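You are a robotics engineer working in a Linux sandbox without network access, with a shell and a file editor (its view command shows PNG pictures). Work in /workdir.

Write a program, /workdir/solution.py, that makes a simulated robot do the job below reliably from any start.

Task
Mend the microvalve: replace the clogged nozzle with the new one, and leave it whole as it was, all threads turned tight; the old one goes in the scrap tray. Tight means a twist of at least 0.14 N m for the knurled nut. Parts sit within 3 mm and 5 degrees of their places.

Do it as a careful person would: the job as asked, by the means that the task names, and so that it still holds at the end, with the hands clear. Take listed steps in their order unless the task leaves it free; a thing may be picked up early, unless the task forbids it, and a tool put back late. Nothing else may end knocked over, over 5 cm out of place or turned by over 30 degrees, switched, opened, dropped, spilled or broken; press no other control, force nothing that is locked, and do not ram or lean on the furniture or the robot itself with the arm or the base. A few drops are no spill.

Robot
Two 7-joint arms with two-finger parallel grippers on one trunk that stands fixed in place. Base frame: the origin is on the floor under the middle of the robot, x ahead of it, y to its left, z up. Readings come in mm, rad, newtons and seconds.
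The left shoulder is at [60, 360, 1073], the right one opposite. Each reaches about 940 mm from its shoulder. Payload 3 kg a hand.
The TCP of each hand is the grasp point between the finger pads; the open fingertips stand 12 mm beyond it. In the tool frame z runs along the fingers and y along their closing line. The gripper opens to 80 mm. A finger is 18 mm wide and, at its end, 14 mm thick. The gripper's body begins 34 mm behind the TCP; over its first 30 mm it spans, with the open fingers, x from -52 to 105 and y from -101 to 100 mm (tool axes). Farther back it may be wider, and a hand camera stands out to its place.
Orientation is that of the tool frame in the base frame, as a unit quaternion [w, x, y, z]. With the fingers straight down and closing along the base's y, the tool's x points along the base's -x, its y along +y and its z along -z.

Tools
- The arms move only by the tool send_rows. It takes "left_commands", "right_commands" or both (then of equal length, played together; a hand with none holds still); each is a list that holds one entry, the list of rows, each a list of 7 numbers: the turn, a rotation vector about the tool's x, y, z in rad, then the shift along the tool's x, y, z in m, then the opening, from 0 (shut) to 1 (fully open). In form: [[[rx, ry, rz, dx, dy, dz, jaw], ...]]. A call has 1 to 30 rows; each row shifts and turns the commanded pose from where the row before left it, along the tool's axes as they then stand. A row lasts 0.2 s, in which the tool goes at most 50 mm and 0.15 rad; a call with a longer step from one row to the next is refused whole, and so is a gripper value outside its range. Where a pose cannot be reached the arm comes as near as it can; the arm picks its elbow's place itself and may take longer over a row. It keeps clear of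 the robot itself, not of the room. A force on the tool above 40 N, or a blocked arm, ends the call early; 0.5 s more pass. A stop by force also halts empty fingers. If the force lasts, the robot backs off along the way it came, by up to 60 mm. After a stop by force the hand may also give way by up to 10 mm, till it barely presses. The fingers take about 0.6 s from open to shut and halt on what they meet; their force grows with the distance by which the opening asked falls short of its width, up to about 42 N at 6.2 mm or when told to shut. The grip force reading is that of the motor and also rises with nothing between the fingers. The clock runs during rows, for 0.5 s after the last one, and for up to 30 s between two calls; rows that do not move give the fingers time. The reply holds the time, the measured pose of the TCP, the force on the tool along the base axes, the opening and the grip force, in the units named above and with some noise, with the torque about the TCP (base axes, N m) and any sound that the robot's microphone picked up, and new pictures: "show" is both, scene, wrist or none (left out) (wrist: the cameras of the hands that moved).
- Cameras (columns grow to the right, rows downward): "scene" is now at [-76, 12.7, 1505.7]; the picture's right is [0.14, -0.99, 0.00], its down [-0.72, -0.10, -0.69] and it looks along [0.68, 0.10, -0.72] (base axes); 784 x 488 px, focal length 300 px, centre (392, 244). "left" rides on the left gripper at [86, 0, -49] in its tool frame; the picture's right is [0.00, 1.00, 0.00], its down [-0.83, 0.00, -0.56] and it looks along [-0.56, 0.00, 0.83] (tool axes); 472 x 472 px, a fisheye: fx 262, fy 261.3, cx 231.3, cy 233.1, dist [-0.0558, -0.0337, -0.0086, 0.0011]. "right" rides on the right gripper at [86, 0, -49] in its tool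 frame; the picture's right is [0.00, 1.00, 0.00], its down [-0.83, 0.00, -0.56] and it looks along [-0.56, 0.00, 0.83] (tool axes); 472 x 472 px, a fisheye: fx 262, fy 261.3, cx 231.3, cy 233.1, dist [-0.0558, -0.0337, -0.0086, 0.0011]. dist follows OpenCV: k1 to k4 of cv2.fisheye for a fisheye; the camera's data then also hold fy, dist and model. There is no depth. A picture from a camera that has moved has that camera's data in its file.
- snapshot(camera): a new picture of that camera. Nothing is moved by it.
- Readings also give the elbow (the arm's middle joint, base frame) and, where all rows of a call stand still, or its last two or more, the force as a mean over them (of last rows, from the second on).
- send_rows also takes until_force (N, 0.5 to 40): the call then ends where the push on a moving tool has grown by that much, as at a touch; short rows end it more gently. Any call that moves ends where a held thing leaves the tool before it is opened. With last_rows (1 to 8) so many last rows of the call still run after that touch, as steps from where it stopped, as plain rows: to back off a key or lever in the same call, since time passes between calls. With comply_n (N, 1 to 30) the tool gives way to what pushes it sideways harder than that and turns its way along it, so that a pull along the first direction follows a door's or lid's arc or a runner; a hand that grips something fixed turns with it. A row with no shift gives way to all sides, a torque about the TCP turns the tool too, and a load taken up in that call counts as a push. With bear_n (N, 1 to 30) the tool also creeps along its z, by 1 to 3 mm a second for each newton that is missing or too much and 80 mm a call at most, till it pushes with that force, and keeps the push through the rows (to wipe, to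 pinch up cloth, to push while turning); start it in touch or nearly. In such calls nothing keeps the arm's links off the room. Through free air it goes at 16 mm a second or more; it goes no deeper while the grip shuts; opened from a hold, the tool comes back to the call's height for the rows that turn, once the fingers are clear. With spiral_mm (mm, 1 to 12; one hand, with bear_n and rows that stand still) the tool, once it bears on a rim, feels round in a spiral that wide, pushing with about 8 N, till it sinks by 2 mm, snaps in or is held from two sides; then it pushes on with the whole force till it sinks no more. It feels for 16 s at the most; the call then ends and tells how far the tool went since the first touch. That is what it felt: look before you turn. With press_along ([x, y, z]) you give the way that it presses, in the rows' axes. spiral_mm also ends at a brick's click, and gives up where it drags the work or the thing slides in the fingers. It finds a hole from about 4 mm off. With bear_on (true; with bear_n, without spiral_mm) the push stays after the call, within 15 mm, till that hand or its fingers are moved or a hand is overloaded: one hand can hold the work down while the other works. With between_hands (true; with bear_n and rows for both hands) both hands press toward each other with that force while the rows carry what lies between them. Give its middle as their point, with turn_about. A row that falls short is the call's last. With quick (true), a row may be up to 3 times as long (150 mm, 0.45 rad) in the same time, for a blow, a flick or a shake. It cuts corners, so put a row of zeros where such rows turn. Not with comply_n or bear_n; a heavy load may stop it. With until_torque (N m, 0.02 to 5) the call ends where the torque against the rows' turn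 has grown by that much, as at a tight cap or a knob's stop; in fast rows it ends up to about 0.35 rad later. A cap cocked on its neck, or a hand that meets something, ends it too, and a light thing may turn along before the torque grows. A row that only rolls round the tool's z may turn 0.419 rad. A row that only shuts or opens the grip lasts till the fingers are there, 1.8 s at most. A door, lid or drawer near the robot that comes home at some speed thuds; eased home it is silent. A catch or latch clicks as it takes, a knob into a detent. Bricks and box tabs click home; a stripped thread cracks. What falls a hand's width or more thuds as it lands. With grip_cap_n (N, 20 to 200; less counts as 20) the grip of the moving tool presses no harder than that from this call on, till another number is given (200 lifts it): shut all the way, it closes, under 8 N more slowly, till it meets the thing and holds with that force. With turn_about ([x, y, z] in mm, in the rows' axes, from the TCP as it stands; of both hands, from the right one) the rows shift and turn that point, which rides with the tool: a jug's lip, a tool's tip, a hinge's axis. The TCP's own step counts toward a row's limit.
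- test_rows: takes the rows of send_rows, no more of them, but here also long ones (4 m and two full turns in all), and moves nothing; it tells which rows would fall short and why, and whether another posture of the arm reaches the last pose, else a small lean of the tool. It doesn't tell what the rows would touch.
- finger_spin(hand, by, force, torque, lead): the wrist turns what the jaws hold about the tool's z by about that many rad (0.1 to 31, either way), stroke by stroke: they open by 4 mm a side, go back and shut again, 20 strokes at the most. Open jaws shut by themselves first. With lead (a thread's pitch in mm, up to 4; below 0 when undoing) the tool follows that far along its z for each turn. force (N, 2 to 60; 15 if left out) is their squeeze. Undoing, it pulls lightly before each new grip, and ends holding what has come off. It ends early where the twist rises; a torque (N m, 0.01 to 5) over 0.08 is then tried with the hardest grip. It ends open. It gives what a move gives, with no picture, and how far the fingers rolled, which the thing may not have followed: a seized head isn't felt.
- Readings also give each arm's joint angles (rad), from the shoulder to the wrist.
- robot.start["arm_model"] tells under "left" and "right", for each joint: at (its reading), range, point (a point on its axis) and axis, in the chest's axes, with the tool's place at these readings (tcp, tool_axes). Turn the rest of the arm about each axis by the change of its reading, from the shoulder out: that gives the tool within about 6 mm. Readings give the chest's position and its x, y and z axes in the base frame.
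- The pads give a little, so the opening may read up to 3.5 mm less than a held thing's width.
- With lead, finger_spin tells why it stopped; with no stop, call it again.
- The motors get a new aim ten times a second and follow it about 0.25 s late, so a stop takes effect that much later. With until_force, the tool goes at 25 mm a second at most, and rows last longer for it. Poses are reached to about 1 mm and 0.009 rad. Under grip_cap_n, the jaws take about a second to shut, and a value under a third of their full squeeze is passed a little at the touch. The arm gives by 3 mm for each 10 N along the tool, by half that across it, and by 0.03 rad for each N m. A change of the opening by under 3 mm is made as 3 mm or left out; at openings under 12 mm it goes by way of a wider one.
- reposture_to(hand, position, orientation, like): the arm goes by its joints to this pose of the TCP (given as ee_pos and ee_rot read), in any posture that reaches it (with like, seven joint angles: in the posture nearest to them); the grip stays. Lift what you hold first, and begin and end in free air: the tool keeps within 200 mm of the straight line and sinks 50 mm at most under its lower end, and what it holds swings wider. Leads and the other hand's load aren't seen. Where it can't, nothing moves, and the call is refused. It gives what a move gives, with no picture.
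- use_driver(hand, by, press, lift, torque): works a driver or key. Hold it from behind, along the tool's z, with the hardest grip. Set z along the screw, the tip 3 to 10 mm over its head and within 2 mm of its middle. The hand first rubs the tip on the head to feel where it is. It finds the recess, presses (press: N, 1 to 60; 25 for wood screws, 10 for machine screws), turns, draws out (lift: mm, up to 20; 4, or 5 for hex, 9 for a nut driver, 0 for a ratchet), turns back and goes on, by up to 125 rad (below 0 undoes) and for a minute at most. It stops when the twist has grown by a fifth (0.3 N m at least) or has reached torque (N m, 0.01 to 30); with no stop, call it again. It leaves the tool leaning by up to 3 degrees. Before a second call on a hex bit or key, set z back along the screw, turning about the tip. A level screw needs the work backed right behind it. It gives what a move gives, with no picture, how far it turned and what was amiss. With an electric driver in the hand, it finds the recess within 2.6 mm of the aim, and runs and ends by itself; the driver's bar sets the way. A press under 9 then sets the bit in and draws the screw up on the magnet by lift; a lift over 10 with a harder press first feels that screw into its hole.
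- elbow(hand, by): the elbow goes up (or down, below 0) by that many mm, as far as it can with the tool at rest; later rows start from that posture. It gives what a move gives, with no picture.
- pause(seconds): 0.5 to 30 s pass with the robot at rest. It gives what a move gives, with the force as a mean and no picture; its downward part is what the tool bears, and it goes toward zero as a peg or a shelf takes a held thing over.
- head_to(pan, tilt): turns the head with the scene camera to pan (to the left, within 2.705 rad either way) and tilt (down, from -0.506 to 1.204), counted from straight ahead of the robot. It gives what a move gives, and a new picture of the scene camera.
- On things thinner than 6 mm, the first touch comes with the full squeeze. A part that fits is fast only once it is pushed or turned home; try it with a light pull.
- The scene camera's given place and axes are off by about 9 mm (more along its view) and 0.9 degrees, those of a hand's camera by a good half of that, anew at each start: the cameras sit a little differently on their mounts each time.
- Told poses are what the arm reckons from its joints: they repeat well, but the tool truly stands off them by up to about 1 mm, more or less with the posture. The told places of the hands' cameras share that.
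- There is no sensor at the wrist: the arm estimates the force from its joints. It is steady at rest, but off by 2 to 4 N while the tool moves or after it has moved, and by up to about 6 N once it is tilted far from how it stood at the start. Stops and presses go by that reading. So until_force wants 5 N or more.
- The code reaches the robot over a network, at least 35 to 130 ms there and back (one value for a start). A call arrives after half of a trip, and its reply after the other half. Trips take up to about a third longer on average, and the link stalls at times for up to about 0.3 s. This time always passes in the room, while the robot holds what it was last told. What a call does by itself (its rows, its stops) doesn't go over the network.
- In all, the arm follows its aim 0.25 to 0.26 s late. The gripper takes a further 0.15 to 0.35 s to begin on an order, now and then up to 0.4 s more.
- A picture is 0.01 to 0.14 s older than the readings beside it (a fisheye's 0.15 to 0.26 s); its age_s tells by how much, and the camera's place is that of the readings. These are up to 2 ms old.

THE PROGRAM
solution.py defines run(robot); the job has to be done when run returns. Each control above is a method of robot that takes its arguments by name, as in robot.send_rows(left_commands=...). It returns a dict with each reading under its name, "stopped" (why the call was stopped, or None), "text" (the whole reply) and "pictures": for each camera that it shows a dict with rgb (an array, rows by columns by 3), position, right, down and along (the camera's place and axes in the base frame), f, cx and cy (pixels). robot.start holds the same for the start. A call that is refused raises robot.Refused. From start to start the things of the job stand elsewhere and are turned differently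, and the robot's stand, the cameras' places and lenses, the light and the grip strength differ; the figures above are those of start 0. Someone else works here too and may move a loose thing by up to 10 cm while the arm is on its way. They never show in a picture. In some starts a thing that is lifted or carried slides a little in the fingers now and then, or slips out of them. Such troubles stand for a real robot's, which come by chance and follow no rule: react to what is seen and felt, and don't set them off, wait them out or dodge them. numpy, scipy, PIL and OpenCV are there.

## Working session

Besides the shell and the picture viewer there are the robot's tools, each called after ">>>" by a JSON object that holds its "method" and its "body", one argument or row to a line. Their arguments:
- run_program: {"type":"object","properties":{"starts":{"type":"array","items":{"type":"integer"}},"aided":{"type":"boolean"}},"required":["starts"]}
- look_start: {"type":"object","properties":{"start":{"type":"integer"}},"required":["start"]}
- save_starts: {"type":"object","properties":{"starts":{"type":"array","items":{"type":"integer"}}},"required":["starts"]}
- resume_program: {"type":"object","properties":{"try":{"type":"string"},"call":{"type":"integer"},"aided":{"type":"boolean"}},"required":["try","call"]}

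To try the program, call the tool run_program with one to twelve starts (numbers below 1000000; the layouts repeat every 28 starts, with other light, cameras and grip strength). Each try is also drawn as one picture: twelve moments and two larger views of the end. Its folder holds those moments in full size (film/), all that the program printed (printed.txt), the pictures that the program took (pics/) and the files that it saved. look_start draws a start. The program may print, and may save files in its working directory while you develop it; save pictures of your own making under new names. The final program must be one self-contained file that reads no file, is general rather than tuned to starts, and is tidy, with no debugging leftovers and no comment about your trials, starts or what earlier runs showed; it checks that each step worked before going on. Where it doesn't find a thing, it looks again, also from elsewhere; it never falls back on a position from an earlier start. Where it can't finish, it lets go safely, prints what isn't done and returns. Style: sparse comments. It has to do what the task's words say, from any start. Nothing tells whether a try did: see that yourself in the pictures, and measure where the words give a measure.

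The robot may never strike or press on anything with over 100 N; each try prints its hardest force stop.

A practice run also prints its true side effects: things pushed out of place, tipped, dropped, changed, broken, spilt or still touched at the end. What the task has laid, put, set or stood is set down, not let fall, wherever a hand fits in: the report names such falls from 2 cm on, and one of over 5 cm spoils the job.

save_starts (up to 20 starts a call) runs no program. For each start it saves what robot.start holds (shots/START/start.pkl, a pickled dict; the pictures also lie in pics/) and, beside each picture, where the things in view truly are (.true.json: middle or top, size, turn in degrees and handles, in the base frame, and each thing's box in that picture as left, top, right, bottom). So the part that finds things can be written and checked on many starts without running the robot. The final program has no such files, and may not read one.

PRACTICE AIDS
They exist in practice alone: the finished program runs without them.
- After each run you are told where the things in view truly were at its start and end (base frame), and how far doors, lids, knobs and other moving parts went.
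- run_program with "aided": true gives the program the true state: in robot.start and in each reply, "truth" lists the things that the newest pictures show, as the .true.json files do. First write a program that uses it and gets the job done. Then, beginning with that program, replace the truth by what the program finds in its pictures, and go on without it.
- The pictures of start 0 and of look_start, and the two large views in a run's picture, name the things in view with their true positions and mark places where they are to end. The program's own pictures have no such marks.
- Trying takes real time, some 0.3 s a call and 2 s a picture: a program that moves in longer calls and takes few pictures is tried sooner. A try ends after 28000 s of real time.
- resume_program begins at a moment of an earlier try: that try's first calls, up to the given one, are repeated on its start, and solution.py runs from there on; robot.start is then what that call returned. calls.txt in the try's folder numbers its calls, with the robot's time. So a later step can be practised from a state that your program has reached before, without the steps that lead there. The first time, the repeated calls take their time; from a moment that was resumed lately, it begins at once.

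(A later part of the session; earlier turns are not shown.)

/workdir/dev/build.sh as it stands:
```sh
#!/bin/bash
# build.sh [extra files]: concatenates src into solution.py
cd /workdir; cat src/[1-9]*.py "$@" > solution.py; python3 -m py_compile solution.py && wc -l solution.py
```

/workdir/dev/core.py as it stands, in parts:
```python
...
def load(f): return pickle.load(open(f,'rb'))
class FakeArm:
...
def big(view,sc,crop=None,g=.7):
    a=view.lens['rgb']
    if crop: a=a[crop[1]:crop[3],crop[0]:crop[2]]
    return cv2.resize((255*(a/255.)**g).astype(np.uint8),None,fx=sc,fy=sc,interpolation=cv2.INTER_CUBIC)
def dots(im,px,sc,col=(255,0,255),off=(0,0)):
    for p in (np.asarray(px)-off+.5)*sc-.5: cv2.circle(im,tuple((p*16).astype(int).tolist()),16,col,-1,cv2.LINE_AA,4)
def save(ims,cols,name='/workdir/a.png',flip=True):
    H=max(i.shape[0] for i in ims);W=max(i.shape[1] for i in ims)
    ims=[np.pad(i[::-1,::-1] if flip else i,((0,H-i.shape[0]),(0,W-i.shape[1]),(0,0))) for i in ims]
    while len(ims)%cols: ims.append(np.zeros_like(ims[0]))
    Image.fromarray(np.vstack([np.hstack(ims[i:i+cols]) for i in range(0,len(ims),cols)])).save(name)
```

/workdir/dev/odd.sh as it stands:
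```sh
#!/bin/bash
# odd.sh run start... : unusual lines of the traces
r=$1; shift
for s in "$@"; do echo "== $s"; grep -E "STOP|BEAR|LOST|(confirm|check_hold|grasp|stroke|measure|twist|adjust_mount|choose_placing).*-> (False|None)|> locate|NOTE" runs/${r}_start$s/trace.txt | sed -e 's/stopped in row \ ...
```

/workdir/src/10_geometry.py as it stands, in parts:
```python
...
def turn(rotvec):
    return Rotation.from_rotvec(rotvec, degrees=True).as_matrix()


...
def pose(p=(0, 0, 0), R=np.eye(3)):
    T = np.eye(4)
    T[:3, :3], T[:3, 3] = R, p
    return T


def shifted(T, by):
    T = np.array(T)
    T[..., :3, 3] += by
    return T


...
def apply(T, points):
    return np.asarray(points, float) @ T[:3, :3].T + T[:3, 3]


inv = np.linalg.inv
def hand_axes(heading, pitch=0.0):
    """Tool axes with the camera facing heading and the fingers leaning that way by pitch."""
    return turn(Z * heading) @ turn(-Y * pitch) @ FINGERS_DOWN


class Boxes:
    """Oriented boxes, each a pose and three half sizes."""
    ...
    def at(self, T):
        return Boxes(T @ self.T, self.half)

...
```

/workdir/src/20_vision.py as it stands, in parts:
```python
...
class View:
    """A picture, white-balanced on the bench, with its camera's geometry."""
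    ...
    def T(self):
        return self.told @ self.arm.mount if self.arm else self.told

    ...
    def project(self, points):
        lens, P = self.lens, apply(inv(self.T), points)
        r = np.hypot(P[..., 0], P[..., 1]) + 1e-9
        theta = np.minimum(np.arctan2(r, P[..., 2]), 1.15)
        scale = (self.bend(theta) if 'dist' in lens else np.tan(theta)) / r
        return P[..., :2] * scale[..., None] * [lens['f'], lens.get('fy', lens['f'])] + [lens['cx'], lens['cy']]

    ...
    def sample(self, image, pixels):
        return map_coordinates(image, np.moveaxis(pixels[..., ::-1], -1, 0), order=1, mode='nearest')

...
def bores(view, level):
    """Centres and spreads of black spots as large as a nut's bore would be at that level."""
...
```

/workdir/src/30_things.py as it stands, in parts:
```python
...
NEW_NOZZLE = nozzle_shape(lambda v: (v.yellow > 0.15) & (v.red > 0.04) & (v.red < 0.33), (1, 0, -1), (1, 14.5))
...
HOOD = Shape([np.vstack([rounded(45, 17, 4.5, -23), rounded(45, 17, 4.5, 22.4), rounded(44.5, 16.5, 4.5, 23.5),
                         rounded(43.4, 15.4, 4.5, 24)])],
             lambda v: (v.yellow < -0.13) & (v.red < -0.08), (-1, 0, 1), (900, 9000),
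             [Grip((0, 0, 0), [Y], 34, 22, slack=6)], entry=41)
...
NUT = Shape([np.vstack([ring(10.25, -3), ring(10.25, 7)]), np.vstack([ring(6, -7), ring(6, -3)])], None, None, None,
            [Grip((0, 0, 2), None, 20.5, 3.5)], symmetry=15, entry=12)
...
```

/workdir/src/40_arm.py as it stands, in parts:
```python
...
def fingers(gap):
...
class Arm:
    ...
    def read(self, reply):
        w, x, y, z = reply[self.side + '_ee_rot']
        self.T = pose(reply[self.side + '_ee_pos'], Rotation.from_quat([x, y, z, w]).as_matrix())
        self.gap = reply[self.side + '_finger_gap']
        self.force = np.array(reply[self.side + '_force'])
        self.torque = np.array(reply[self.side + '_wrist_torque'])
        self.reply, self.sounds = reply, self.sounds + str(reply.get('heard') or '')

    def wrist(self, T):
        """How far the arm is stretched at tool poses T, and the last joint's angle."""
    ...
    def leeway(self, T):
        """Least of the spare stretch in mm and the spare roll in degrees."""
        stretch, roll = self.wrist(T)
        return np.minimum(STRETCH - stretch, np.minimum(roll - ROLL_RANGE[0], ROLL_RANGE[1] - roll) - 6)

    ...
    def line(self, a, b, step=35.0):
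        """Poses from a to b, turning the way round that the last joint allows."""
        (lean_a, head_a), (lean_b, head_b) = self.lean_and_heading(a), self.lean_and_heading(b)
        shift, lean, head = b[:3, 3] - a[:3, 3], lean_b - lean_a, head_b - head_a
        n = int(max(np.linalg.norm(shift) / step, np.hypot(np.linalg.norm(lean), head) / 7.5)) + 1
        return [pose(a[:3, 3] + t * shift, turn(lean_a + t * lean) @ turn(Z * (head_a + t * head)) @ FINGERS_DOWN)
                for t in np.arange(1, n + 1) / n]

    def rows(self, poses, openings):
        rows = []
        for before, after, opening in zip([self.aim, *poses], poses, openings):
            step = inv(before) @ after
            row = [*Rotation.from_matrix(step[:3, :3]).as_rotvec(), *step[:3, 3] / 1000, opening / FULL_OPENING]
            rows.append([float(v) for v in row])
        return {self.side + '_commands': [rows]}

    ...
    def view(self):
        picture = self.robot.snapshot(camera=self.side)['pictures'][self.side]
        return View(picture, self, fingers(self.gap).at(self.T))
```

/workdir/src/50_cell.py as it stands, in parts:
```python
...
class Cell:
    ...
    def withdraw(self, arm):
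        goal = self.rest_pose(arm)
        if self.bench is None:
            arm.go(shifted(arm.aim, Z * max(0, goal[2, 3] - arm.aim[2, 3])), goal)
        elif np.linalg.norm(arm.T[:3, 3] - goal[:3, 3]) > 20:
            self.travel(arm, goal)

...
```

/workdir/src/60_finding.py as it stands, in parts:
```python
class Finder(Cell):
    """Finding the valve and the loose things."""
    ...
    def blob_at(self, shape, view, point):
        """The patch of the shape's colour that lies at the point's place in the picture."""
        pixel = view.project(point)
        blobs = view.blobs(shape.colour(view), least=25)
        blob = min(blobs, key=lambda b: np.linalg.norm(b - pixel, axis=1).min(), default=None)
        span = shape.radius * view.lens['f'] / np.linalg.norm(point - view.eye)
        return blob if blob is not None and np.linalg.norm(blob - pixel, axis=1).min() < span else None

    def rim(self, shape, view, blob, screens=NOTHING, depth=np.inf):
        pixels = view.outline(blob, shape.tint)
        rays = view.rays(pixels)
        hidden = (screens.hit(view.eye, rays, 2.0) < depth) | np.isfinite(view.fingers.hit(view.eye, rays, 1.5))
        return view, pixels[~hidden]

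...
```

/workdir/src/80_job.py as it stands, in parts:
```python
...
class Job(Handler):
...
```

```bash
cd /workdir && sed -n '1,22p' runs/021_start9/trace.txt | cut -c1-170; N=40 W=150 dev/odd.sh 021 11 12 | tail -n +1; tail -22 runs/021_start14/trace.txt | cut -c1-170
```

```text
   14  find_valve -> (R,(v1,v2)) [655.9   1.5 720.3] err[-4.1 -7.5  0.3] dyaw1 truetilt0
   14  measure_leaflet (v1,v2) -> True ['<[-91.5 258.5 122.1] y14 t31@104>'] [[261.1  30.  160. ]]
   14  measure scrap tray (v1,v2) [ 139.3 -115.7    8.8] -> None 
   14  measure scrap tray (v1,v2) [ 141.4 -115.9    8.8] -> None 
   14  > calibrate R (v1,v2)
   18   look -> v3 <[ -0.5  -0.3 194.1] h59 p30>
   22   look -> v4 <[-34.7   9.3 148.2] h-15 p30>
   31   look -> v5 <[ -6.2  -5.1 192.1] h-136 p-15>
   36   look -> v6 <[ 12.2 -13.3 154.9] h134 p15>
   36   adjust_mount -> True mount [ 5.9 -0.5  4.2] [-0.35, 0.26, -0.01] hood [658.9   8.9 800.9] err[-1.1 -0.1 -1.1] dyaw-0 truetilt0
   43   feel <[ -0.  -0. 108.] h-180 p-0> -> True <[  0.4   0.  119.1] h-180 p-0> gap0.0 f[ 1.1 -0.5  3. ] stopped in row 4 (right hand): the force on the to 
   45   touch_top R [ -0.  -0. 106.] 134.9 -> 825.5 
   46   adjust_mount -> True mount [5.9 0.1 4. ] [-0.3, 0.26, 0.03] hood [658.8   8.9 801.5] err[-1.2 -0.1 -0.5] dyaw-0 truetilt0
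   46  measure_leaflet (v1,v2) -> True ['<[-94.9 256.7 123. ] y15 t30@105>'] [[260.9  30.  160. ]]
   46  measure scrap tray (v1,v2) [ 140.5 -112.7    8.8] -> None 
   46  measure scrap tray (v1,v2) [ 141.9 -112.1    8.8] -> None 
   46  > locate scrap tray
   49   look -> v7 <[ 59.2 -89.9 176.3] h-180 p0>
   52   look -> v8 <[ 152.6 -114.8  108.3] h165 p0>
   57   look -> v9 <[ 138.2 -125.1  109.2] h60 p-0>
   57   measure scrap tray (v8,v9) [ 137.2 -117.5    8.8] -> <[ 141.4 -111.1   11. ] y-123 t0@0>  err[-0.3  0.3 -0.5] dyaw-0 truetilt0
   57  > take_off hood
== 11
 64 check_hold L -> False v7 hold [ 0. 0. 10.2] tilt 0.2 err[0.2 0.1 0.2] dyaw0 truetilt0
 367 confirm clogged nozzle v16 -> False <[ 102.4 -105.4 18.5] y30 t0@77> err[ 1.1 -0.7 0.6] dyaw1 truetilt0
 367 > locate new nozzle
 416 check_hold L -> False v22 hold [ 0.2 -0. -0. ] tilt -0.1 err[ 0. -1.8 2.4] dyaw0 truetilt0
 443 check_hold L -> False v25 hold [-0. 0. 0.9] tilt 0.1 err[ 0.2 -1.1 1.7] dyaw-0 truetilt0
 468 check_hold L -> False v28 hold [0.2 0. 0.1] tilt 0.1 err[ 0.2 -0.1 0.3] dyaw0 truetilt0
 707 check_hold L -> False v39 hold [3.6 0. 8.5] tilt 0.1 err[-1.5 1.9 3. ] dyaw-4 truetilt0
 728 STOP <[-51.5 -32.2 131.1] h-5 p-0> gap0.0 f[-0.9 -0.3 -0.5] r9 the held thing left thud r9 the held thing left the tool; the commanded pose is no
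 728 > locate nut
 748 measure nut (v45,v46) [ -36.9 -119.1 13. ] -> None 
 779 BEAR <[-29.2 0.7 105.5] h0 p-0> gap19.9 f[ 2. -0.3 2.1] r3 it sank and bears ag 'the left tool went since the first touch: [2.3, -1.7, -6.7]', 'r
 955 check_hold L -> False v51 hold [-0.2 0. 11.4] tilt 0.1 err[ 1.9 -1.9 -0.5] dyaw-0 truetilt0
 980 check_hold L -> False v54 hold [ 0.5 0. 10.9] tilt 0.2 err[ 1.8 -1.4 -0.3] dyaw0 truetilt0
 1002 check_hold L -> False v57 hold [-0.5 -0. 11.4] tilt -0.2 err[ 1.3 -2.2 -1.5] dyaw0 truetilt0
 1028 check_hold L -> False v60 hold [-0.8 0. 11.2] tilt 0.0 err[ 1.8 -2.1 -1.6] dyaw0 truetilt0
 1051 STOP <[ -42.4 -179.1 151.7] h-14 p-0> gap0.0 f[ 0.7 -1.8 0. ] r4 the held thing left r4 the held thing left the tool; the commanded pose is now 
 1051 > locate hood
 1058 measure hood (v63,v64) [ -35.9 -153. 19.2] -> None 
 1066 measure hood (v64,v65) [ -34.6 -154.1 19.2] -> None 
 1071 measure hood (v65,v66) [ -39.8 -150.8 19.2] -> None 
 1082 measure hood (v68,v69) [ -34.7 -154. 19.2] -> None 
 1090 measure hood (v69,v70) [ -36. -153.6 19.2] -> None 
 1095 measure hood (v70,v71) [ -40.4 -150.8 19.2] -> None 
 1101 measure scrap tray (v72) [ 93.8 -107.2 8.8] -> None 
 1101 measure scrap tray (v72) [ 93.8 -107.2 8.8] -> None 
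== 12
 45 > locate new nozzle
 48 measure scrap tray (v7) [ 102.2 -141.3 8.8] -> None 
 48 measure scrap tray (v7) [ 102.2 -141.3 8.8] -> None 
 70 check_hold L -> False v10 hold [ 0.2 0. 10.1] tilt -0.0 err[-0.4 0.3 -0.1] dyaw-0 truetilt0
 313 check_hold L -> False v14 hold [-2.6 0. 8.5] tilt -0.0 err[ 1.9 0.4 -0. ] dyaw-22 truetilt0
 367 confirm clogged nozzle v19 -> False <[ 102.8 -137.3 18.5] y-30 t0@-124> err[0. 1.4 0.5] dyaw-0 truetilt0
 639 BEAR <[-30.5 -0.3 106.4] h0 p0> gap19.9 f[ 1.2 -1.8 1. ] r3 it sank and bears ag 'the left tool went since the first touch: [1.4, -2.0, -7.0]', '
 869 check_hold L -> False v31 hold [ 0.2 0. 11.1] tilt -0.2 err[ 2.1 -1.4 -1. ] dyaw-0 truetilt0
 891 check_hold L -> False v34 hold [ 0.6 0. 10.6] tilt 0.1 err[ 2.3 -2.3 -1. ] dyaw-0 truetilt0
 913 check_hold L -> False v37 hold [ 0.2 0. 11.3] tilt -0.0 err[ 1.9 -1.3 -0.8] dyaw-0 truetilt0
 936 check_hold L -> False v40 hold [-0.3 0. 11.4] tilt -0.1 err[ 1.9 -2.2 -1.3] dyaw-0 truetilt0
 960 check_hold L -> False v43 hold [ 0. -0. 11.] tilt 0.0 err[ 1.8 -2.3 -1.2] dyaw0 truetilt0
 985 check_hold L -> False v46 hold [-0.1 0. 10.7] tilt -0.1 err[ 1.1 -1.6 -1.8] dyaw-0 truetilt0
 1009 check_hold L -> False v49 hold [-0.3 0. 10.5] tilt -0.3 err[ 1.9 -2.2 -1.4] dyaw-0 truetilt0
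 1032 check_hold L -> False v52 hold [ 0.3 0. 11.5] tilt -0.0 err[ 1.5 -2.1 -1. ] dyaw-0 truetilt0
  776   feel <[-30.3   0.9 101. ] h0 p-0> -> True <[-30.5   1.4 111.4] h-0 p0> gap0.0 f[-1.5  1.9  2.4] stopped in row 5 (left hand): the force on the too 
  777   touch_top L [-30.3   0.9  99. ] -45.1 -> 818.8 
  777  > snap_on_hood
  777   > put_on hood
  777    > pick_up hood
  777     choose_grasp -> (L,(<[ -44.2 -190.6   34. ] h-15 p-0>,47.7,grip34,<[-409.2 -572.7 -708.9] h45 p0>)) 
  781     confirm hood v32 -> True <[ -44.  -190.3   23. ] y-15 t0@129> err[-0.3 -1.3 -1.1] dyaw-0 truetilt0
  788     feel <[ -44.  -190.3   34. ] h-15 p-0> 8 -> False <[ -44.  -190.4   33.1] h-15 p-0> gap47.2 f[-2.   0.1  2.8]  
  791     grasp 34 -> True <[ -44.  -190.3   33.2] h-15 p0> gap33.8 f[-2.  -0.1  2.7]  
  796    check_hold L -> True v33 hold [1.8 0.  9.6] tilt 0.2 err[-0.5 -0.6 -1.1] dyaw-0 truetilt0
  796    > insert L
  801     feel <[ 1.8  0.  88.6] h-0 p-0> 6 -> True <[ 1.6  0.5 92.3] h-0 p-0> gap33.8 f[-2.7 -0.4  3.3] stopped in row 13 (left hand): the force on the to 
  815   feel <[  0.   0. 108.] h0 p-0> -> True <[  0.1   0.4 119.7] h-0 p-0> gap0.0 f[-0.1  0.4  2.5] stopped in row 4 (left hand): the force on the too 
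  816   touch_top L [  0.   0. 106.] -45.1 -> 827.1 
  819   feel <[ -0.4  -0.5 112.5] h0 p0> -> True <[ -0.4   0.2 119.6] h0 p0> gap0.0 f[-1.5 -0.8  1.1] stopped in row 8 (left hand): the force on the too 
  826   feel <[  0.   0. 108.] h0 p-0> -> True <[  0.5   0.7 119.6] h-0 p-0> gap0.0 f[-1.4  0.8  2.8] stopped in row 4 (left hand): the force on the too 
  828   touch_top L [  0.   0. 106.] -45.1 -> 827.0 
  830   feel <[ -0.6  -0.6 112.9] h-0 p0> -> True <[ -0.5  -0.7 119.6] h-0 p-0> gap0.0 f[-1.4 -0.2  2.5] stopped in row 8 (left hand): the force on the too 
  838   feel <[  0.   0. 108.] h0 p-0> -> True <[  0.2  -0.1 119.4] h0 p0> gap0.0 f[-1.5 -0.3  3.1] stopped in row 5 (left hand): the force on the too 
  839   touch_top L [  0.   0. 106.] -45.1 -> 826.8 
  841   feel <[  0.2   0.  113. ] h0 p-0> -> True <[  0.4   0.2 119.6] h0 p-0> gap0.0 f[-1.1 -0.2  1.8] stopped in row 8 (left hand): the force on the too 
  846  > clear_hands
```

View /workdir/runs/021_start9/film.png

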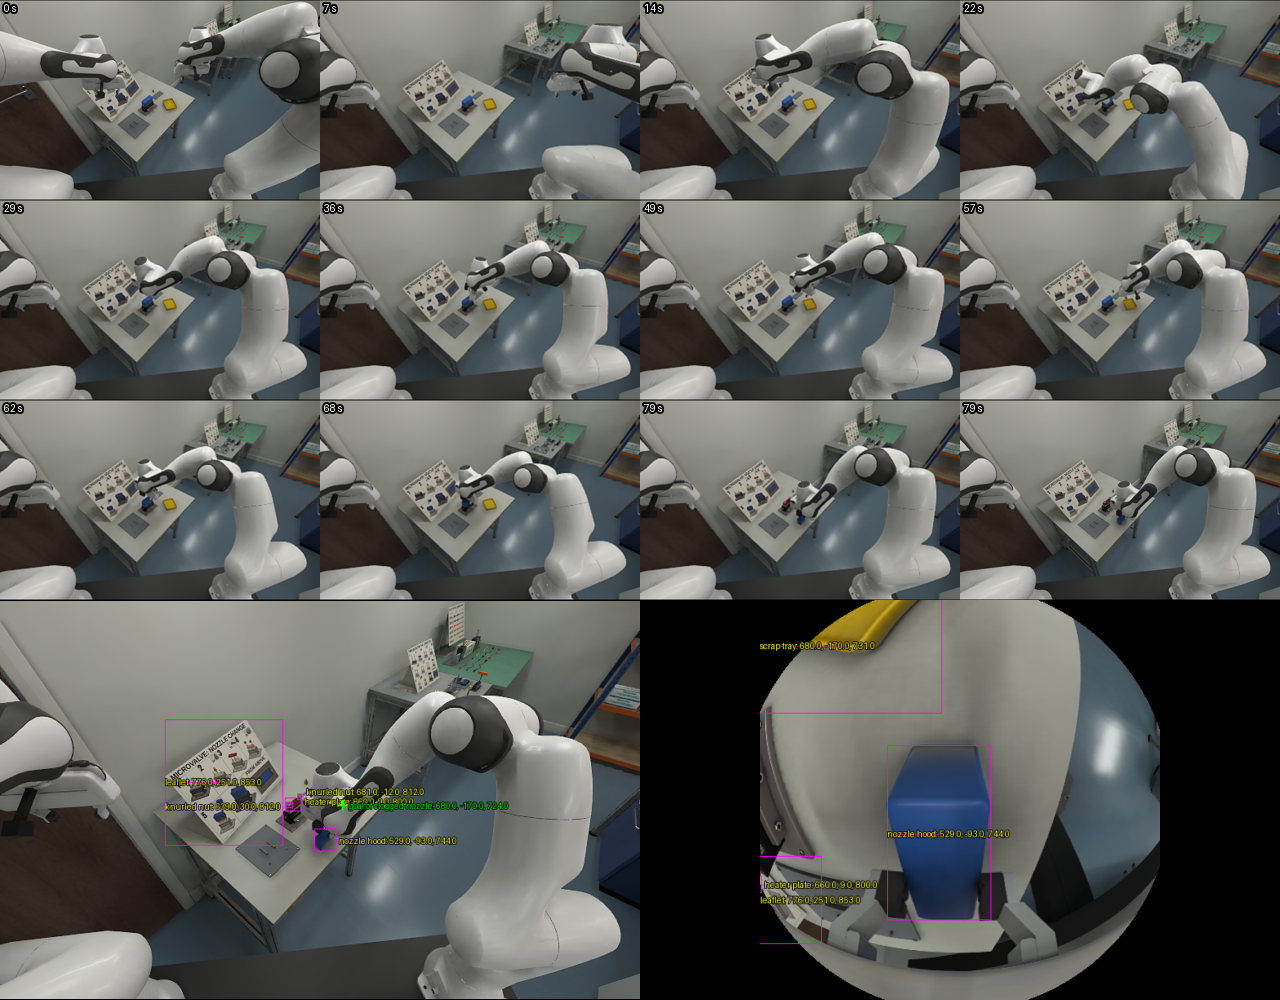

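```bash
cd /workdir && grep -A8 -E "^ *(420|591|622) +> locate" runs/021_start0/trace.txt | grep -E "measure|locate|check_hold" | cut -c1-170; grep -E "check_hold|confirm nut" runs/021_start0/trace.txt | cut -c1-150; sed -n '/^  707/,/^  779/p' runs/021_start11/trace.txt | grep -v look | cut -c1-170; python3 - <<'E'
import pickle
for f in ['runs/021_start11/v064.pkl','runs/021_start9/v010.pkl']:
    d=pickle.load(open(f,'rb')); print([ {k:v for k,v in t.items() if k not in('box',)} for t in d['truth'] if 'hood' in t['name']])
E
```

```text
  420    > locate nut
  427     measure nut (v26,v27) [-116.4 -143.4   13. ] -> <[-116.  -143.7    7. ] y45 t0@0>  err[-0.  -0.6 -0.2] dyaw-2 truetilt0
  443   check_hold L -> True v29 hold [-1.3  0.   8.7] tilt -0.1 err[ 1.7 -1.7 -0.3] dyaw-2 truetilt0
  591    > locate nut
  603     measure scrap tray (v32) [ 131.7 -113.1    8.8] -> <[ 137.4 -109.6   11. ] y101 t0@0>  err[ 4.7  0.  -0.2] dyaw-1 truetilt0
  611     measure nut (v33,v34) [  72.  -106.9   13. ] -> <[  71.8 -106.6    7. ] y45 t0@0>  err[ 0.3  0.3 -0.2] dyaw-9 truetilt0
  622    > locate nut
  628     measure nut (v36,v37) [  72.3 -106.4   13. ] -> <[  72.3 -106.6    7. ] y45 t0@0>  err[ 0.7  0.  -0.2] dyaw-9 truetilt0
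   65  check_hold L -> True v7 hold [-0.9  0.   8.6] tilt -0.2 err[0.  0.2 0.3] dyaw0 truetilt0
  182  check_hold L -> True v9 hold [-0.8  0.   8.5] tilt -0.0 err[0.7 1.3 0.4] dyaw-12 truetilt0
  295  check_hold L -> True v10 hold [-1.2 -0.   8.5] tilt 0.0 err[ 0.2  0.9 -0. ] dyaw-18 truetilt0
  311  check_hold L -> True v11 hold [-1.4  0.  10.2] tilt 0.2 err[ 0.5  0.1 -1. ] dyaw0 truetilt0
  368   check_hold L -> True v18 hold [ 0.2  0.  -0.3] tilt -1.1 err[ 0.6 -0.2  0.8] dyaw1 truetilt0
  390   check_hold L -> False v21 hold [ 0.  -0.  12.1] tilt 0.6 err[0.4 0.4 0.6] dyaw0 truetilt0
  413   check_hold L -> True v24 hold [-0.5  0.   9.9] tilt 0.6 err[1.1 0.5 0.2] dyaw0 truetilt0
  432    confirm nut v28 -> True <[-115.8 -144.     7. ] y45 t0@0> err[-0.1 -0.9 -0.2] dyaw-2 truetilt0
  443   check_hold L -> True v29 hold [-1.3  0.   8.7] tilt -0.1 err[ 1.7 -1.7 -0.3] dyaw-2 truetilt0
  614    confirm nut v35 -> True <[  73.2 -107.     7. ] y45 t0@0> err[ 1.  -0.9 -0.2] dyaw-9 truetilt0
  633    confirm nut v38 -> True <[  72.9 -106.9    7. ] y45 t0@0> err[ 0.9 -0.6 -0.2] dyaw-9 truetilt0
  652    confirm nut v39 -> True <[-145.9 -190.3    7. ] y45 t0@0> err[-0.1 -0.6 -0.2] dyaw-4 truetilt0
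  654    confirm nut v40 -> True <[-145.6 -190.6    7. ] y45 t0@0> err[-0.1 -1.  -0.2] dyaw-4 truetilt0
  666   check_hold L -> True v41 hold [-1.9  0.   8.5] tilt -0.1 err[ 2.2 -2.  -0.8] dyaw-4 truetilt0
  828    check_hold L -> True v43 hold [ 1.1  0.  10.4] tilt 0.3 err[-0.1  0.6 -0.9] dyaw0 truetilt0
  707   check_hold L -> False v39 hold [3.6 0.  8.5] tilt 0.1 err[-1.5  1.9  3. ] dyaw-4 truetilt0
  707   > put_aside L
  707    choose_placing -> <[-166.5 -190.9   15.5] h-15 p-0> 
  712    feel <[-166.5 -190.9    7.5] h-15 p-0> 6 -> True <[-166.3 -190.9   18.4] h-15 p0> gap20.3 f[ 0.6 -0.9  1.2] stopped in row 4 (left hand): the force on the too 
  715    confirm nut v40 -> True <[-167.1 -191.3    7. ] y45 t0@0> err[-0.1 -0.6  0.1] dyaw-15 truetilt0
  715   > pick_up nut
  715    choose_grasp -> (L,(<[-167.1 -191.3   15.5] h-25 p-0>,34.5,grip20,<[-413.7 -519.3 -711.6] h-25 p-0>)) 
  718    confirm nut v41 -> True <[-166.6 -191.5    7. ] y45 t0@0> err[ 0.1 -1.1  0.1] dyaw-15 truetilt0
  721    feel <[-166.6 -191.5   15.5] h-25 p-0> 8 -> False <[-166.3 -191.5   15.5] h-25 p-0> gap34.3 f[-0.2 -1.4  0.6]  
  724    grasp 20.5 -> True <[-165.9 -191.9   15.8] h-25 p-0> gap19.9 f[-0.2 -1.   0.3]  
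  728   HEARD thud
  728   STOP <[-51.5 -32.2 131.1] h-5 p-0> gap0.0 f[-0.9 -0.3 -0.5] stopped in row 9 (left hand): the held thing left  thud stopped in row 9 (left hand): the held thing l
  728   > pick_up nut
  728    > locate nut
  740     measure scrap tray (v44) [  91.  -109.8    8.8] -> <[ 100.6 -105.3   11. ] y-158 t0@0>  err[ 2.9 -1.4  0.1] dyaw0 truetilt0
  748     measure nut (v45,v46) [ -36.9 -119.1   13. ] -> None 
  751     measure nut (v46,v47) [ -37.6 -117.9   13. ] -> <[ -37.3 -118.4    7. ] y45 t0@0>  err[ 0.5 -0.9  0.1] dyaw-30 truetilt0
  751    choose_grasp -> (L,(<[ -37.3 -118.4   15.5] h-45 p-0>,34.5,grip20,<[-413.7 -519.3 -711.6] h-45 p-0>)) 
  756    confirm nut v48 -> True <[ -37.2 -118.9    7. ] y45 t0@0> err[ 0.2 -1.2  0.1] dyaw-30 truetilt0
  763    feel <[ -37.2 -118.9   15.5] h-45 p-0> 8 -> False <[ -37.2 -118.8   14.6] h-45 p0> gap33.9 f[1.1 0.  0.5]  
  766    grasp 20.5 -> True <[ -37.2 -118.6   14.8] h-45 p0> gap19.9 f[ 0.8 -0.3  0.6]  
  771   check_hold L -> True v49 hold [-2.6  0.   7.8] tilt -0.1 err[ 2.9 -2.6 -0.3] dyaw30 truetilt0
  771   > insert L
  774    feel <[-32.4   0.1  96.8] h-0 p-0> 6 -> True <[-32.4   0.3 112.2] h-0 p-0> gap19.9 f[0.  1.  0.8] stopped in row 3 (left hand): the force on the too 
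  775    feel <[-32.4   0.3  96.8] h-0 p-0> 9 -> True <[-32.2   0.3 112.2] h0 p-0> gap19.9 f[-0.4  0.9  0.7] stopped in row 3 (left hand): the force on the too 
  779    BEAR <[-29.2   0.7 105.5] h0 p-0> gap19.9 f[ 2.  -0.3  2.1] stopped in row 3 (left hand): it sank and bears ag  ["left joints allow a turn about the tool's z of:
[{'name': 'nozzle hood', 'centre': [527.0, -4.0, 737.0], 'size': [90.0, 34.0, 48.0], 'yaw': -56.0, 'tilt': 90, 'foot_top_z': [720.0, 754.0]}]
[{'name': 'nozzle hood', 'centre': [659.0, 9.0, 853.0], 'size': [90.0, 34.0, 48.0], 'yaw': -45.0, 'tilt': 0, 'foot_top_z': [829.0, 877.0]}]
```

```bash
cd /workdir && cat >> dev/core.py <<'E'
def lview(run, n):
    d = load('/workdir/runs/%s/v%03d.pkl' % (run, n)); A = FakeArm(); A.mount = d['mount']
    v = View(d, A, fingers(d['gap']).at(d['tool'])); v.d = d
    return v
def silhouette(im, v, shape, T, sc, col=(0,255,0), off=(0,0)):
    for piece in shape.pieces:
        P = apply(T, piece); from scipy.spatial import ConvexHull
        H = ConvexHull(piece); E = np.vstack([np.linspace(P[a], P[b], 12) for s in H.simplices for a, b in ((s[0],s[1]),(s[1],s[2]),(s[0],s[2]))])
        px = (v.project(E) - off + .5) * sc - .5
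        cv2.polylines(im, [cv2.convexHull((px * 16).astype(np.int32))], True, col, 1, cv2.LINE_AA, 4)
E
cat > dev/a1.py <<'E'
exec(open('/workdir/dev/core.py').read())
ims=[]
F=Finder.__new__(Finder)
for run,n,sh in [('021_start7',7,HOOD),('021_start7',34,HOOD),('021_start11',51,HOOD),('021_start12',31,HOOD),('021_start11',22,NEW_NOZZLE),('021_start11',28,NEW_NOZZLE),('021_start11',49,NUT),('021_start11',39,NUT)]:
    v=lview(run,n); d=v.d; T=d['tool']@d['hold']
    crop=(120,20,350,400) if sh is HOOD else (175,110,290,300); sc=1.5 if sh is HOOD else 3
    im=big(v,sc,crop); silhouette(im,v,sh,T,sc,off=crop[:2])
    if sh is not NUT:
        b=F.blob_at(sh,v,T[:3,3])
        if b is not None: dots(im,F.rim(sh,v,b)[1],sc,off=crop[:2])
    else:
        dots(im,[c for c,_ in bores(v,T[2,3]+6)],sc,off=crop[:2]); dots(im,[v.project(T[:3,3]+Z*6)],sc,(0,255,0),off=crop[:2])
    ims.append(im)
save(ims,4)
E
python3 dev/a1.py
```

```text
(no output)
```

View /workdir/a.png

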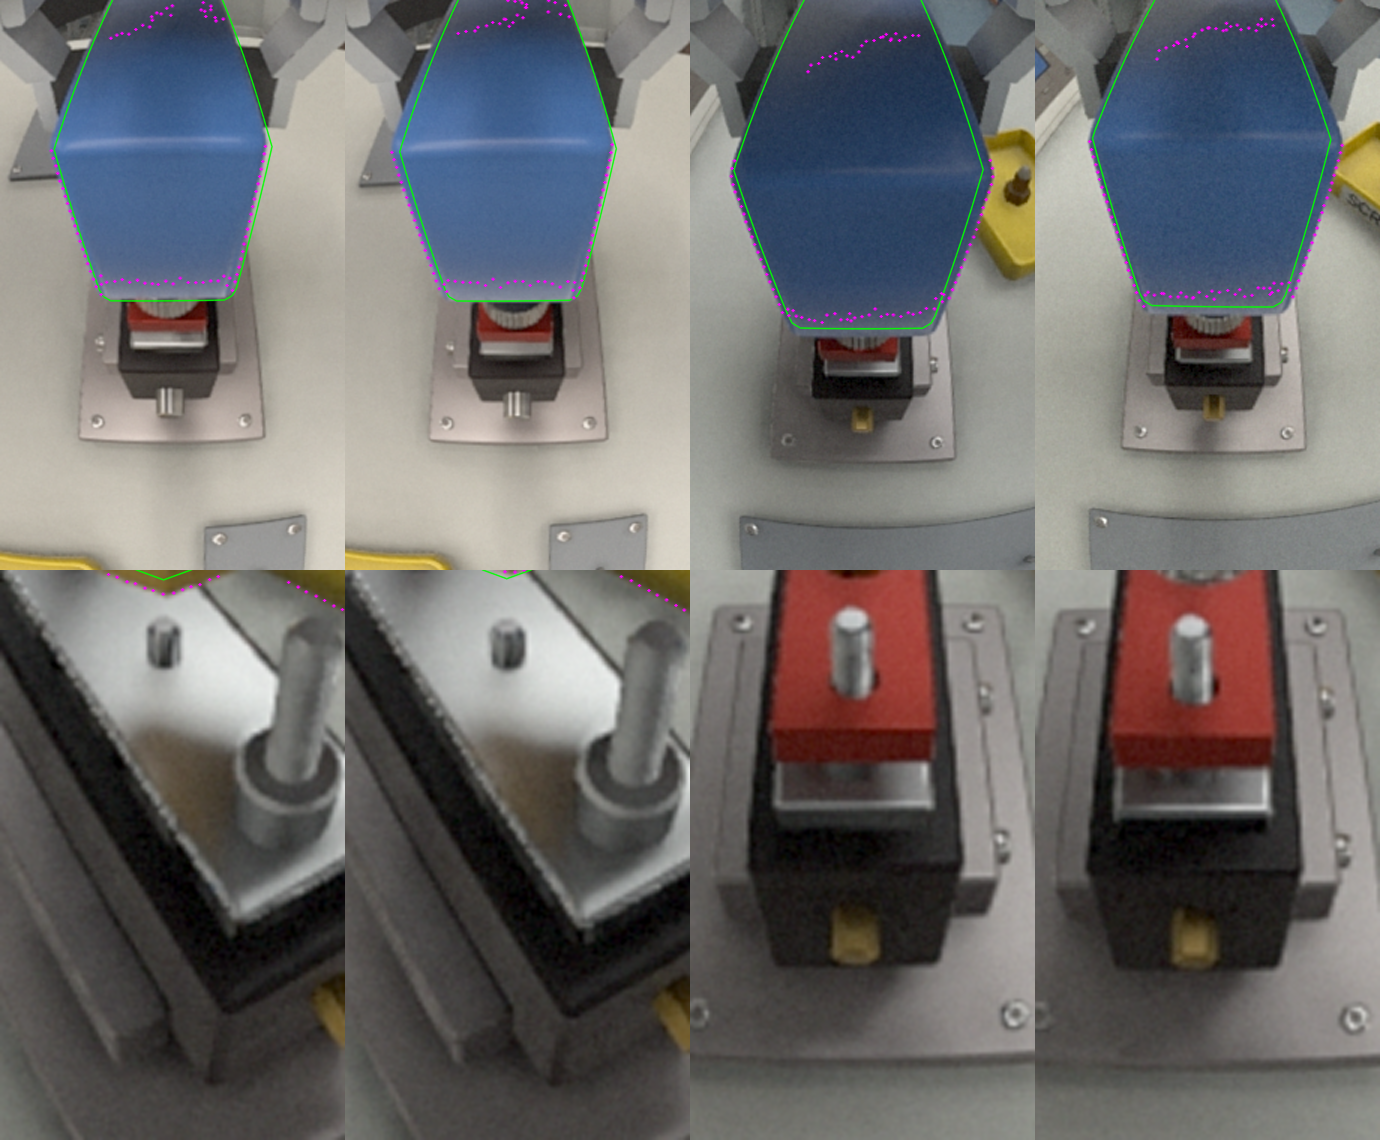

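```bash
cd /workdir && cat >> dev/core.py <<'E'
import re
_start = load('/workdir/shots/0/start.pkl')
class FakeRobot:
    start = _start
    class Refused(Exception): pass
def rebuild(run, n):
    """A Job in the state of picture n, and the view."""
    v = lview(run, n); d = v.d; J = Job(FakeRobot)
    J.bench = d['bench']; J.leaflet = Boxes(*d['leaflet'])
    for p, T in zip(J.parts, d['parts']):
        p.T = T; p.fitted = p.seat is not None and T is not None and J.bench is not None and np.linalg.norm((J.bench @ p.seat - T)[:3, 3]) < 3
    A = J.main = J.active = J.arms[d['side'] == 'right']; A.mount = d['mount']; A.T = A.aim = d['tool']; A.gap = A.opening = d['gap']; A.hold = d['hold']; A.calibrated = True
    if d['load'] is not None: A.load = J.parts[d['load']]; A.grip = A.load.shape.grips[0]; A.load.fitted = False
    v.arm = A; A.view = lambda: v
    return J, A, v
TRUE = {'new nozzle': 'nozzle', 'hood': 'nozzle hood', 'nut': 'knurled nut'}
def truth_of(v, name, near):
    c = [t for t in v.d['truth'] if t['name'] == TRUE.get(name, name) and 'centre' in t]
    return min(c, key=lambda t: np.linalg.norm(near - np.array(t['centre']))) if c else None
def cases(pattern, runs='02[1-9]_*'):
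    for f in sorted(glob.glob('/workdir/runs/%s/trace.txt' % runs)):
        for m in re.finditer(pattern, open(f).read()): yield (f.split('/')[-2],) + m.groups()
E
cat > dev/a2.py <<'E'
exec(open('/workdir/dev/core.py').read())
ims=[]
for run,n,hold in [('021_start11',49,1),('021_start11',39,1),('021_start0',29,1),('021_start0',41,1),('021_start7',11,1),('021_start12',14,1),('021_start8',28,0),('021_start7',12,0),('021_start11',48,0),('021_start0',28,0),('018_start13',25,0),('021_start0',39,0)]:
    J,A,v=rebuild(run,n); d=v.d
    near=(d['tool']@d['hold'])[:3,3] if hold else d['tool'][:3,3]-Z*48
    t=truth_of(v,'nut',near); T=pose(t['centre']); c=v.project(T[:3,3]).astype(int); r=36
    crop=(c[0]-r,c[1]-r,c[0]+r,c[1]+r); sc=4
    im=big(v,sc,crop); silhouette(im,v,NUT,T,sc,off=crop[:2])
    dots(im,[c for c,_ in bores(v,T[2,3]+6)],sc,off=crop[:2]); dots(im,[v.project(T[:3,3]+Z*6)],sc,(0,255,0),off=crop[:2])
    ims.append(im)
save(ims,6)
E
python3 dev/a2.py
```

```text
(no output)
```

View /workdir/a.png

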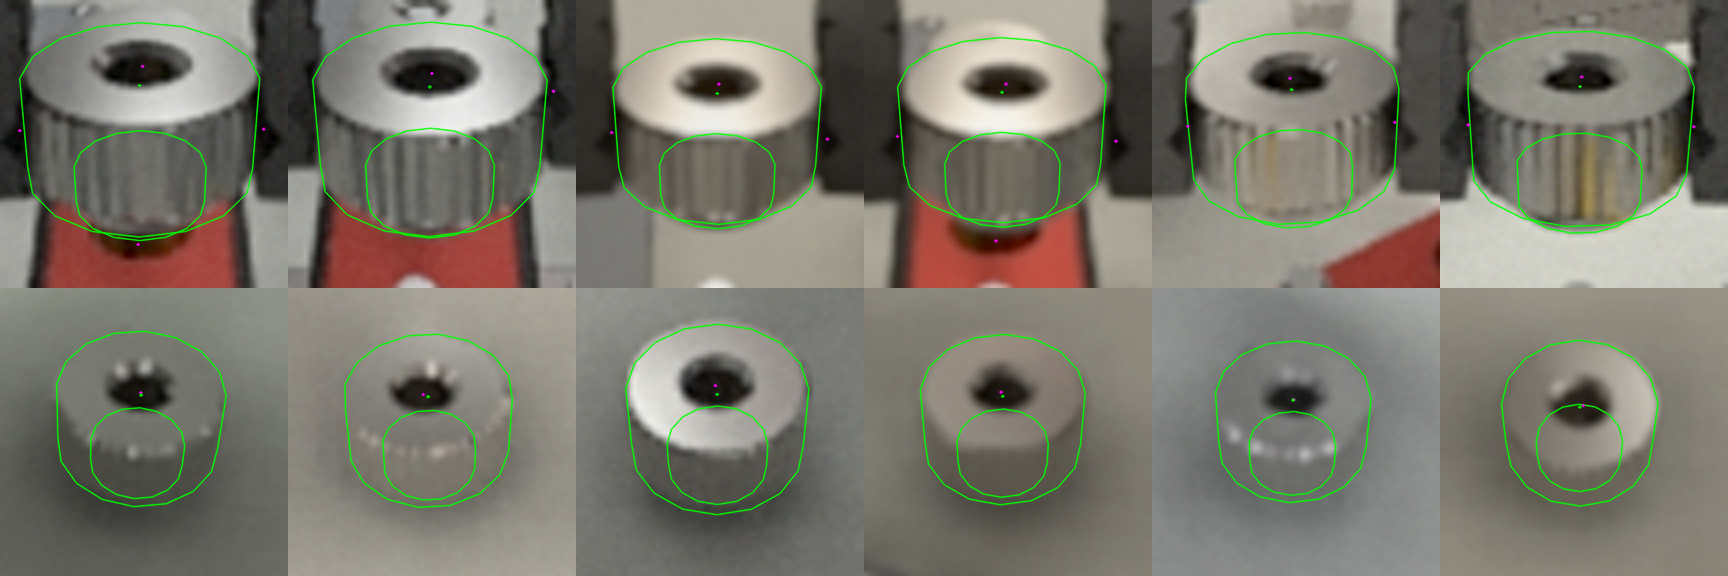

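```bash
cd /workdir && cat > dev/a3.py <<'E'
exec(open('/workdir/dev/core.py').read())
ims=[]
for run,n,name,r in [('021_start9',1,'tray',45),('021_start12',7,'tray',60),('021_start8',15,'tray',150),('021_start14',15,'tray',150),('021_start0',14,'old',45),('021_start8',19,'old',45),('021_start11',22,'new',60),('021_start11',64,'hood',110)]:
    J,A,v=rebuild(run,n); d=v.d; p=getattr(J,name)
    t=truth_of(v,p.name,d['tool'][:3,3]); T=pose(t['centre'],turn(Z*t['yaw'])); c=np.clip(v.project(T[:3,3]).astype(int),r,472-r)
    crop=(c[0]-r,c[1]-r,c[0]+r,c[1]+r); sc=360/(2*r)
    im=big(v,sc,crop); 
    if name!='hood': silhouette(im,v,p.shape,T,sc,off=crop[:2])
    b=J.blob_at(p.shape,v,T[:3,3])
    if b is not None: dots(im,J.rim(p.shape,v,b)[1],sc,off=crop[:2])
    c=v.project(T[:3,3]-Z*(5 if name=='old' else 0)); print(name,[float('%.2f'%v.sample(i,c[None])[0]) for i in (v.red,v.yellow,v.level)])
    ims.append(im)
save(ims,4)
E
python3 dev/a3.py
```

```text
tray [0.09, 0.53, 0.85]
tray [0.09, 0.5, 0.96]
tray [0.11, 0.52, 0.72]
tray [0.12, 0.57, 0.73]
old [0.27, 0.4, 0.1]
old [0.23, 0.42, 0.11]
new [0.15, 0.44, 0.38]
hood [-0.2, -0.26, 0.59]
```

View /workdir/a.png

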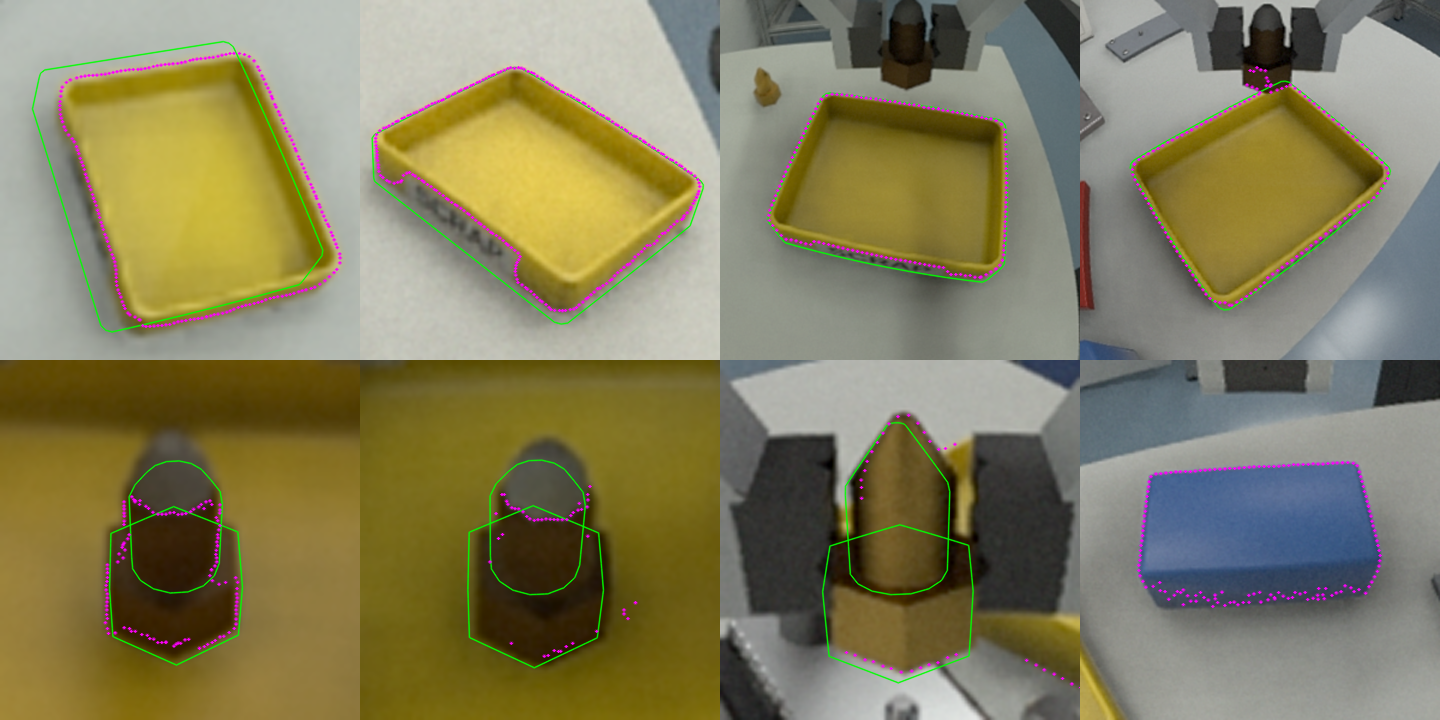

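```bash
cd /workdir && cat > dev/a4.py <<'E'
exec(open('/workdir/dev/core.py').read())
ims=[]
for n in (63,65,66,67,68,69,70,71):
    J,A,v=rebuild('021_start11',n); r=110
    c=np.clip(v.project(np.array([527,-4,737.])).astype(int),r,472-r)
    crop=(c[0]-r,c[1]-r,c[0]+r,c[1]+r); sc=1.5
    ims.append(big(v,sc,crop)); print(n,apply(inv(J.bench),v.eye))
save(ims,4)
E
python3 dev/a4.py; sed -n '/^ 1028/,/^ 1051/p' runs/021_start11/trace.txt | cut -c1-160
```

```text
63 [-133.55 -155.78  170.2 ]
65 [ -11.64 -244.31  165.57]
66 [-127.48 -155.37  165.01]
67 [-138.63  -90.11  222.2 ]
68 [-130.87 -154.65  165.4 ]
69 [ -16.15 -242.02  165.38]
70 [-11.71 -63.8  165.93]
71 [-130.16 -154.11  165.31]
 1028    check_hold L -> False v60 hold [-0.8  0.  11.2] tilt 0.0 err[ 1.8 -2.1 -1.6] dyaw0 truetilt0
 1028    > put_aside L
 1028     choose_placing -> <[ -45.7 -189.8   34.2] h-15 p-0> 
 1034     feel <[ -45.7 -189.8   26.2] h-15 p-0> 6 -> True <[ -45.8 -190.4   33.4] h-15 p0> gap33.9 f[ 0.  -0.6 -1.3] stopped in row 5 (left hand): the force on
 1037     confirm hood v61 -> True <[ -45.  -190.7   23. ] y-15 t0@15> err[ 0.3 -1.9 -0.9] dyaw1 truetilt0
 1037    > pick_up hood
 1037     choose_grasp -> (L,(<[ -45.  -190.7   34. ] h-15 p-0>,47.7,grip34,<[-413.7 -519.3 -709.1] h45 p-0>)) 
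 1039     confirm hood v62 -> True <[ -44.6 -190.6   23. ] y-14 t0@15> err[ 0.6 -2.1 -0.9] dyaw1 truetilt0
 1046     feel <[ -44.6 -190.6   34. ] h-14 p-0> 8 -> False <[ -44.7 -191.4   33.8] h-14 p0> gap47.9 f[ 1.3 -0.1  1.7]  
 1048     grasp 34 -> True <[ -44.7 -191.2   34. ] h-14 p-0> gap33.9 f[ 0.5 -0.1  1.4]  
 1051    STOP <[ -42.4 -179.1  151.7] h-14 p-0> gap0.0 f[ 0.7 -1.8  0. ] stopped in row 4 (left hand): the held thing left   stopped in row 4 (left hand): the h
```

View /workdir/a.png

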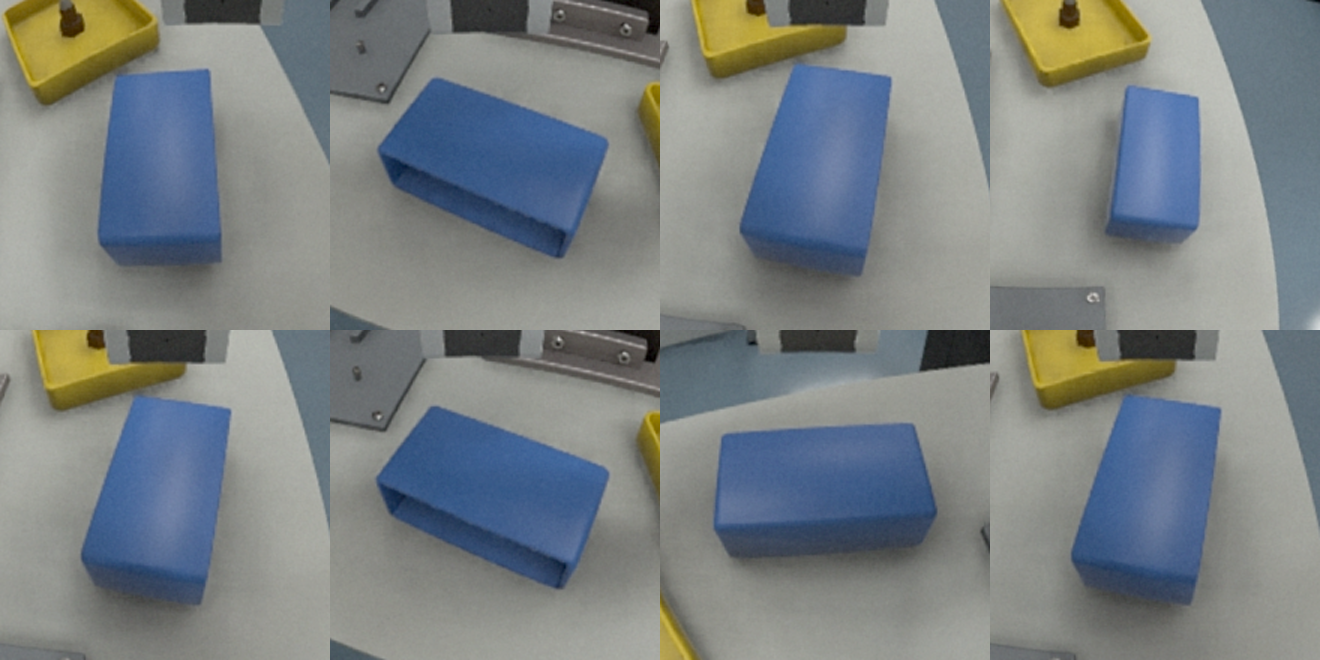

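```bash
cd /workdir && cat > dev/x4.py <<'E'

def run(robot):
    J = Job(robot)
    for A in J.arms: J.withdraw(A)
    A = J.arms[1]; out = []
    def test(T):
        up = shifted(T, Z * (1000 - T[2, 3])); P = A.line(A.aim, up); P = P[len(P) % 4 - 1 + 4 * (len(P) % 4 == 0)::4] + [T]
        r = robot.test_rows(**A.rows(P, [80] * len(P)))
        return r['text']
    for y in (-500, -360, -200, -50, 100):
        for x in (260, 320, 380, 440, 560, 700):
            for h, p in ((0, 0), (90, 0), (-90, 0), (0, 30), (0, -45), (150, 30), (150, -45), (90, -45), (-90, -45), (0, -70), (150, -70)):
                T = pose((x, y, 737 if p > -60 else 790), hand_axes(h, p))
                if A.leeway(T) > 0:
                    t = test(T); out.append((x, y, h, p, A.wrist(T), t))
    pickle.dump(out, open('reach.pkl', 'wb')); print(len(out))
E
dev/build.sh dev/trace.py dev/x4.py
```

```text
1550 solution.py
```

>>> {"method": "run_program", "body": {
  "starts": [5]
}}

```text
start 5: the program ran to its end; ended at 32 s after 299 calls; force stops 0; side effects: none; picture: runs/022_start5/film.png
truly, at the start (base frame, mm): nozzle middle [574.0, -402.0, 734.0], turned -37.0 degrees; nozzle hood middle [473.0, -310.0, 802.0], turned -90.0 degrees; scrap top [355.0, -475.0, 724.0], turned 20.0 degrees; scrap tray middle [355.0, -475.0, 731.0], turned 20.0 degrees; leaflet middle [756.0, -403.0, 853.0], turned -107.0 degrees
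truly, at the end (base frame, mm): nozzle middle [574.0, -402.0, 734.0], turned -37.0 degrees; nozzle hood middle [473.0, -310.0, 802.0], turned -90.0 degrees; scrap top [355.0, -475.0, 724.0], turned 20.0 degrees; scrap tray middle [355.0, -475.0, 731.0], turned 20.0 degrees
297
```

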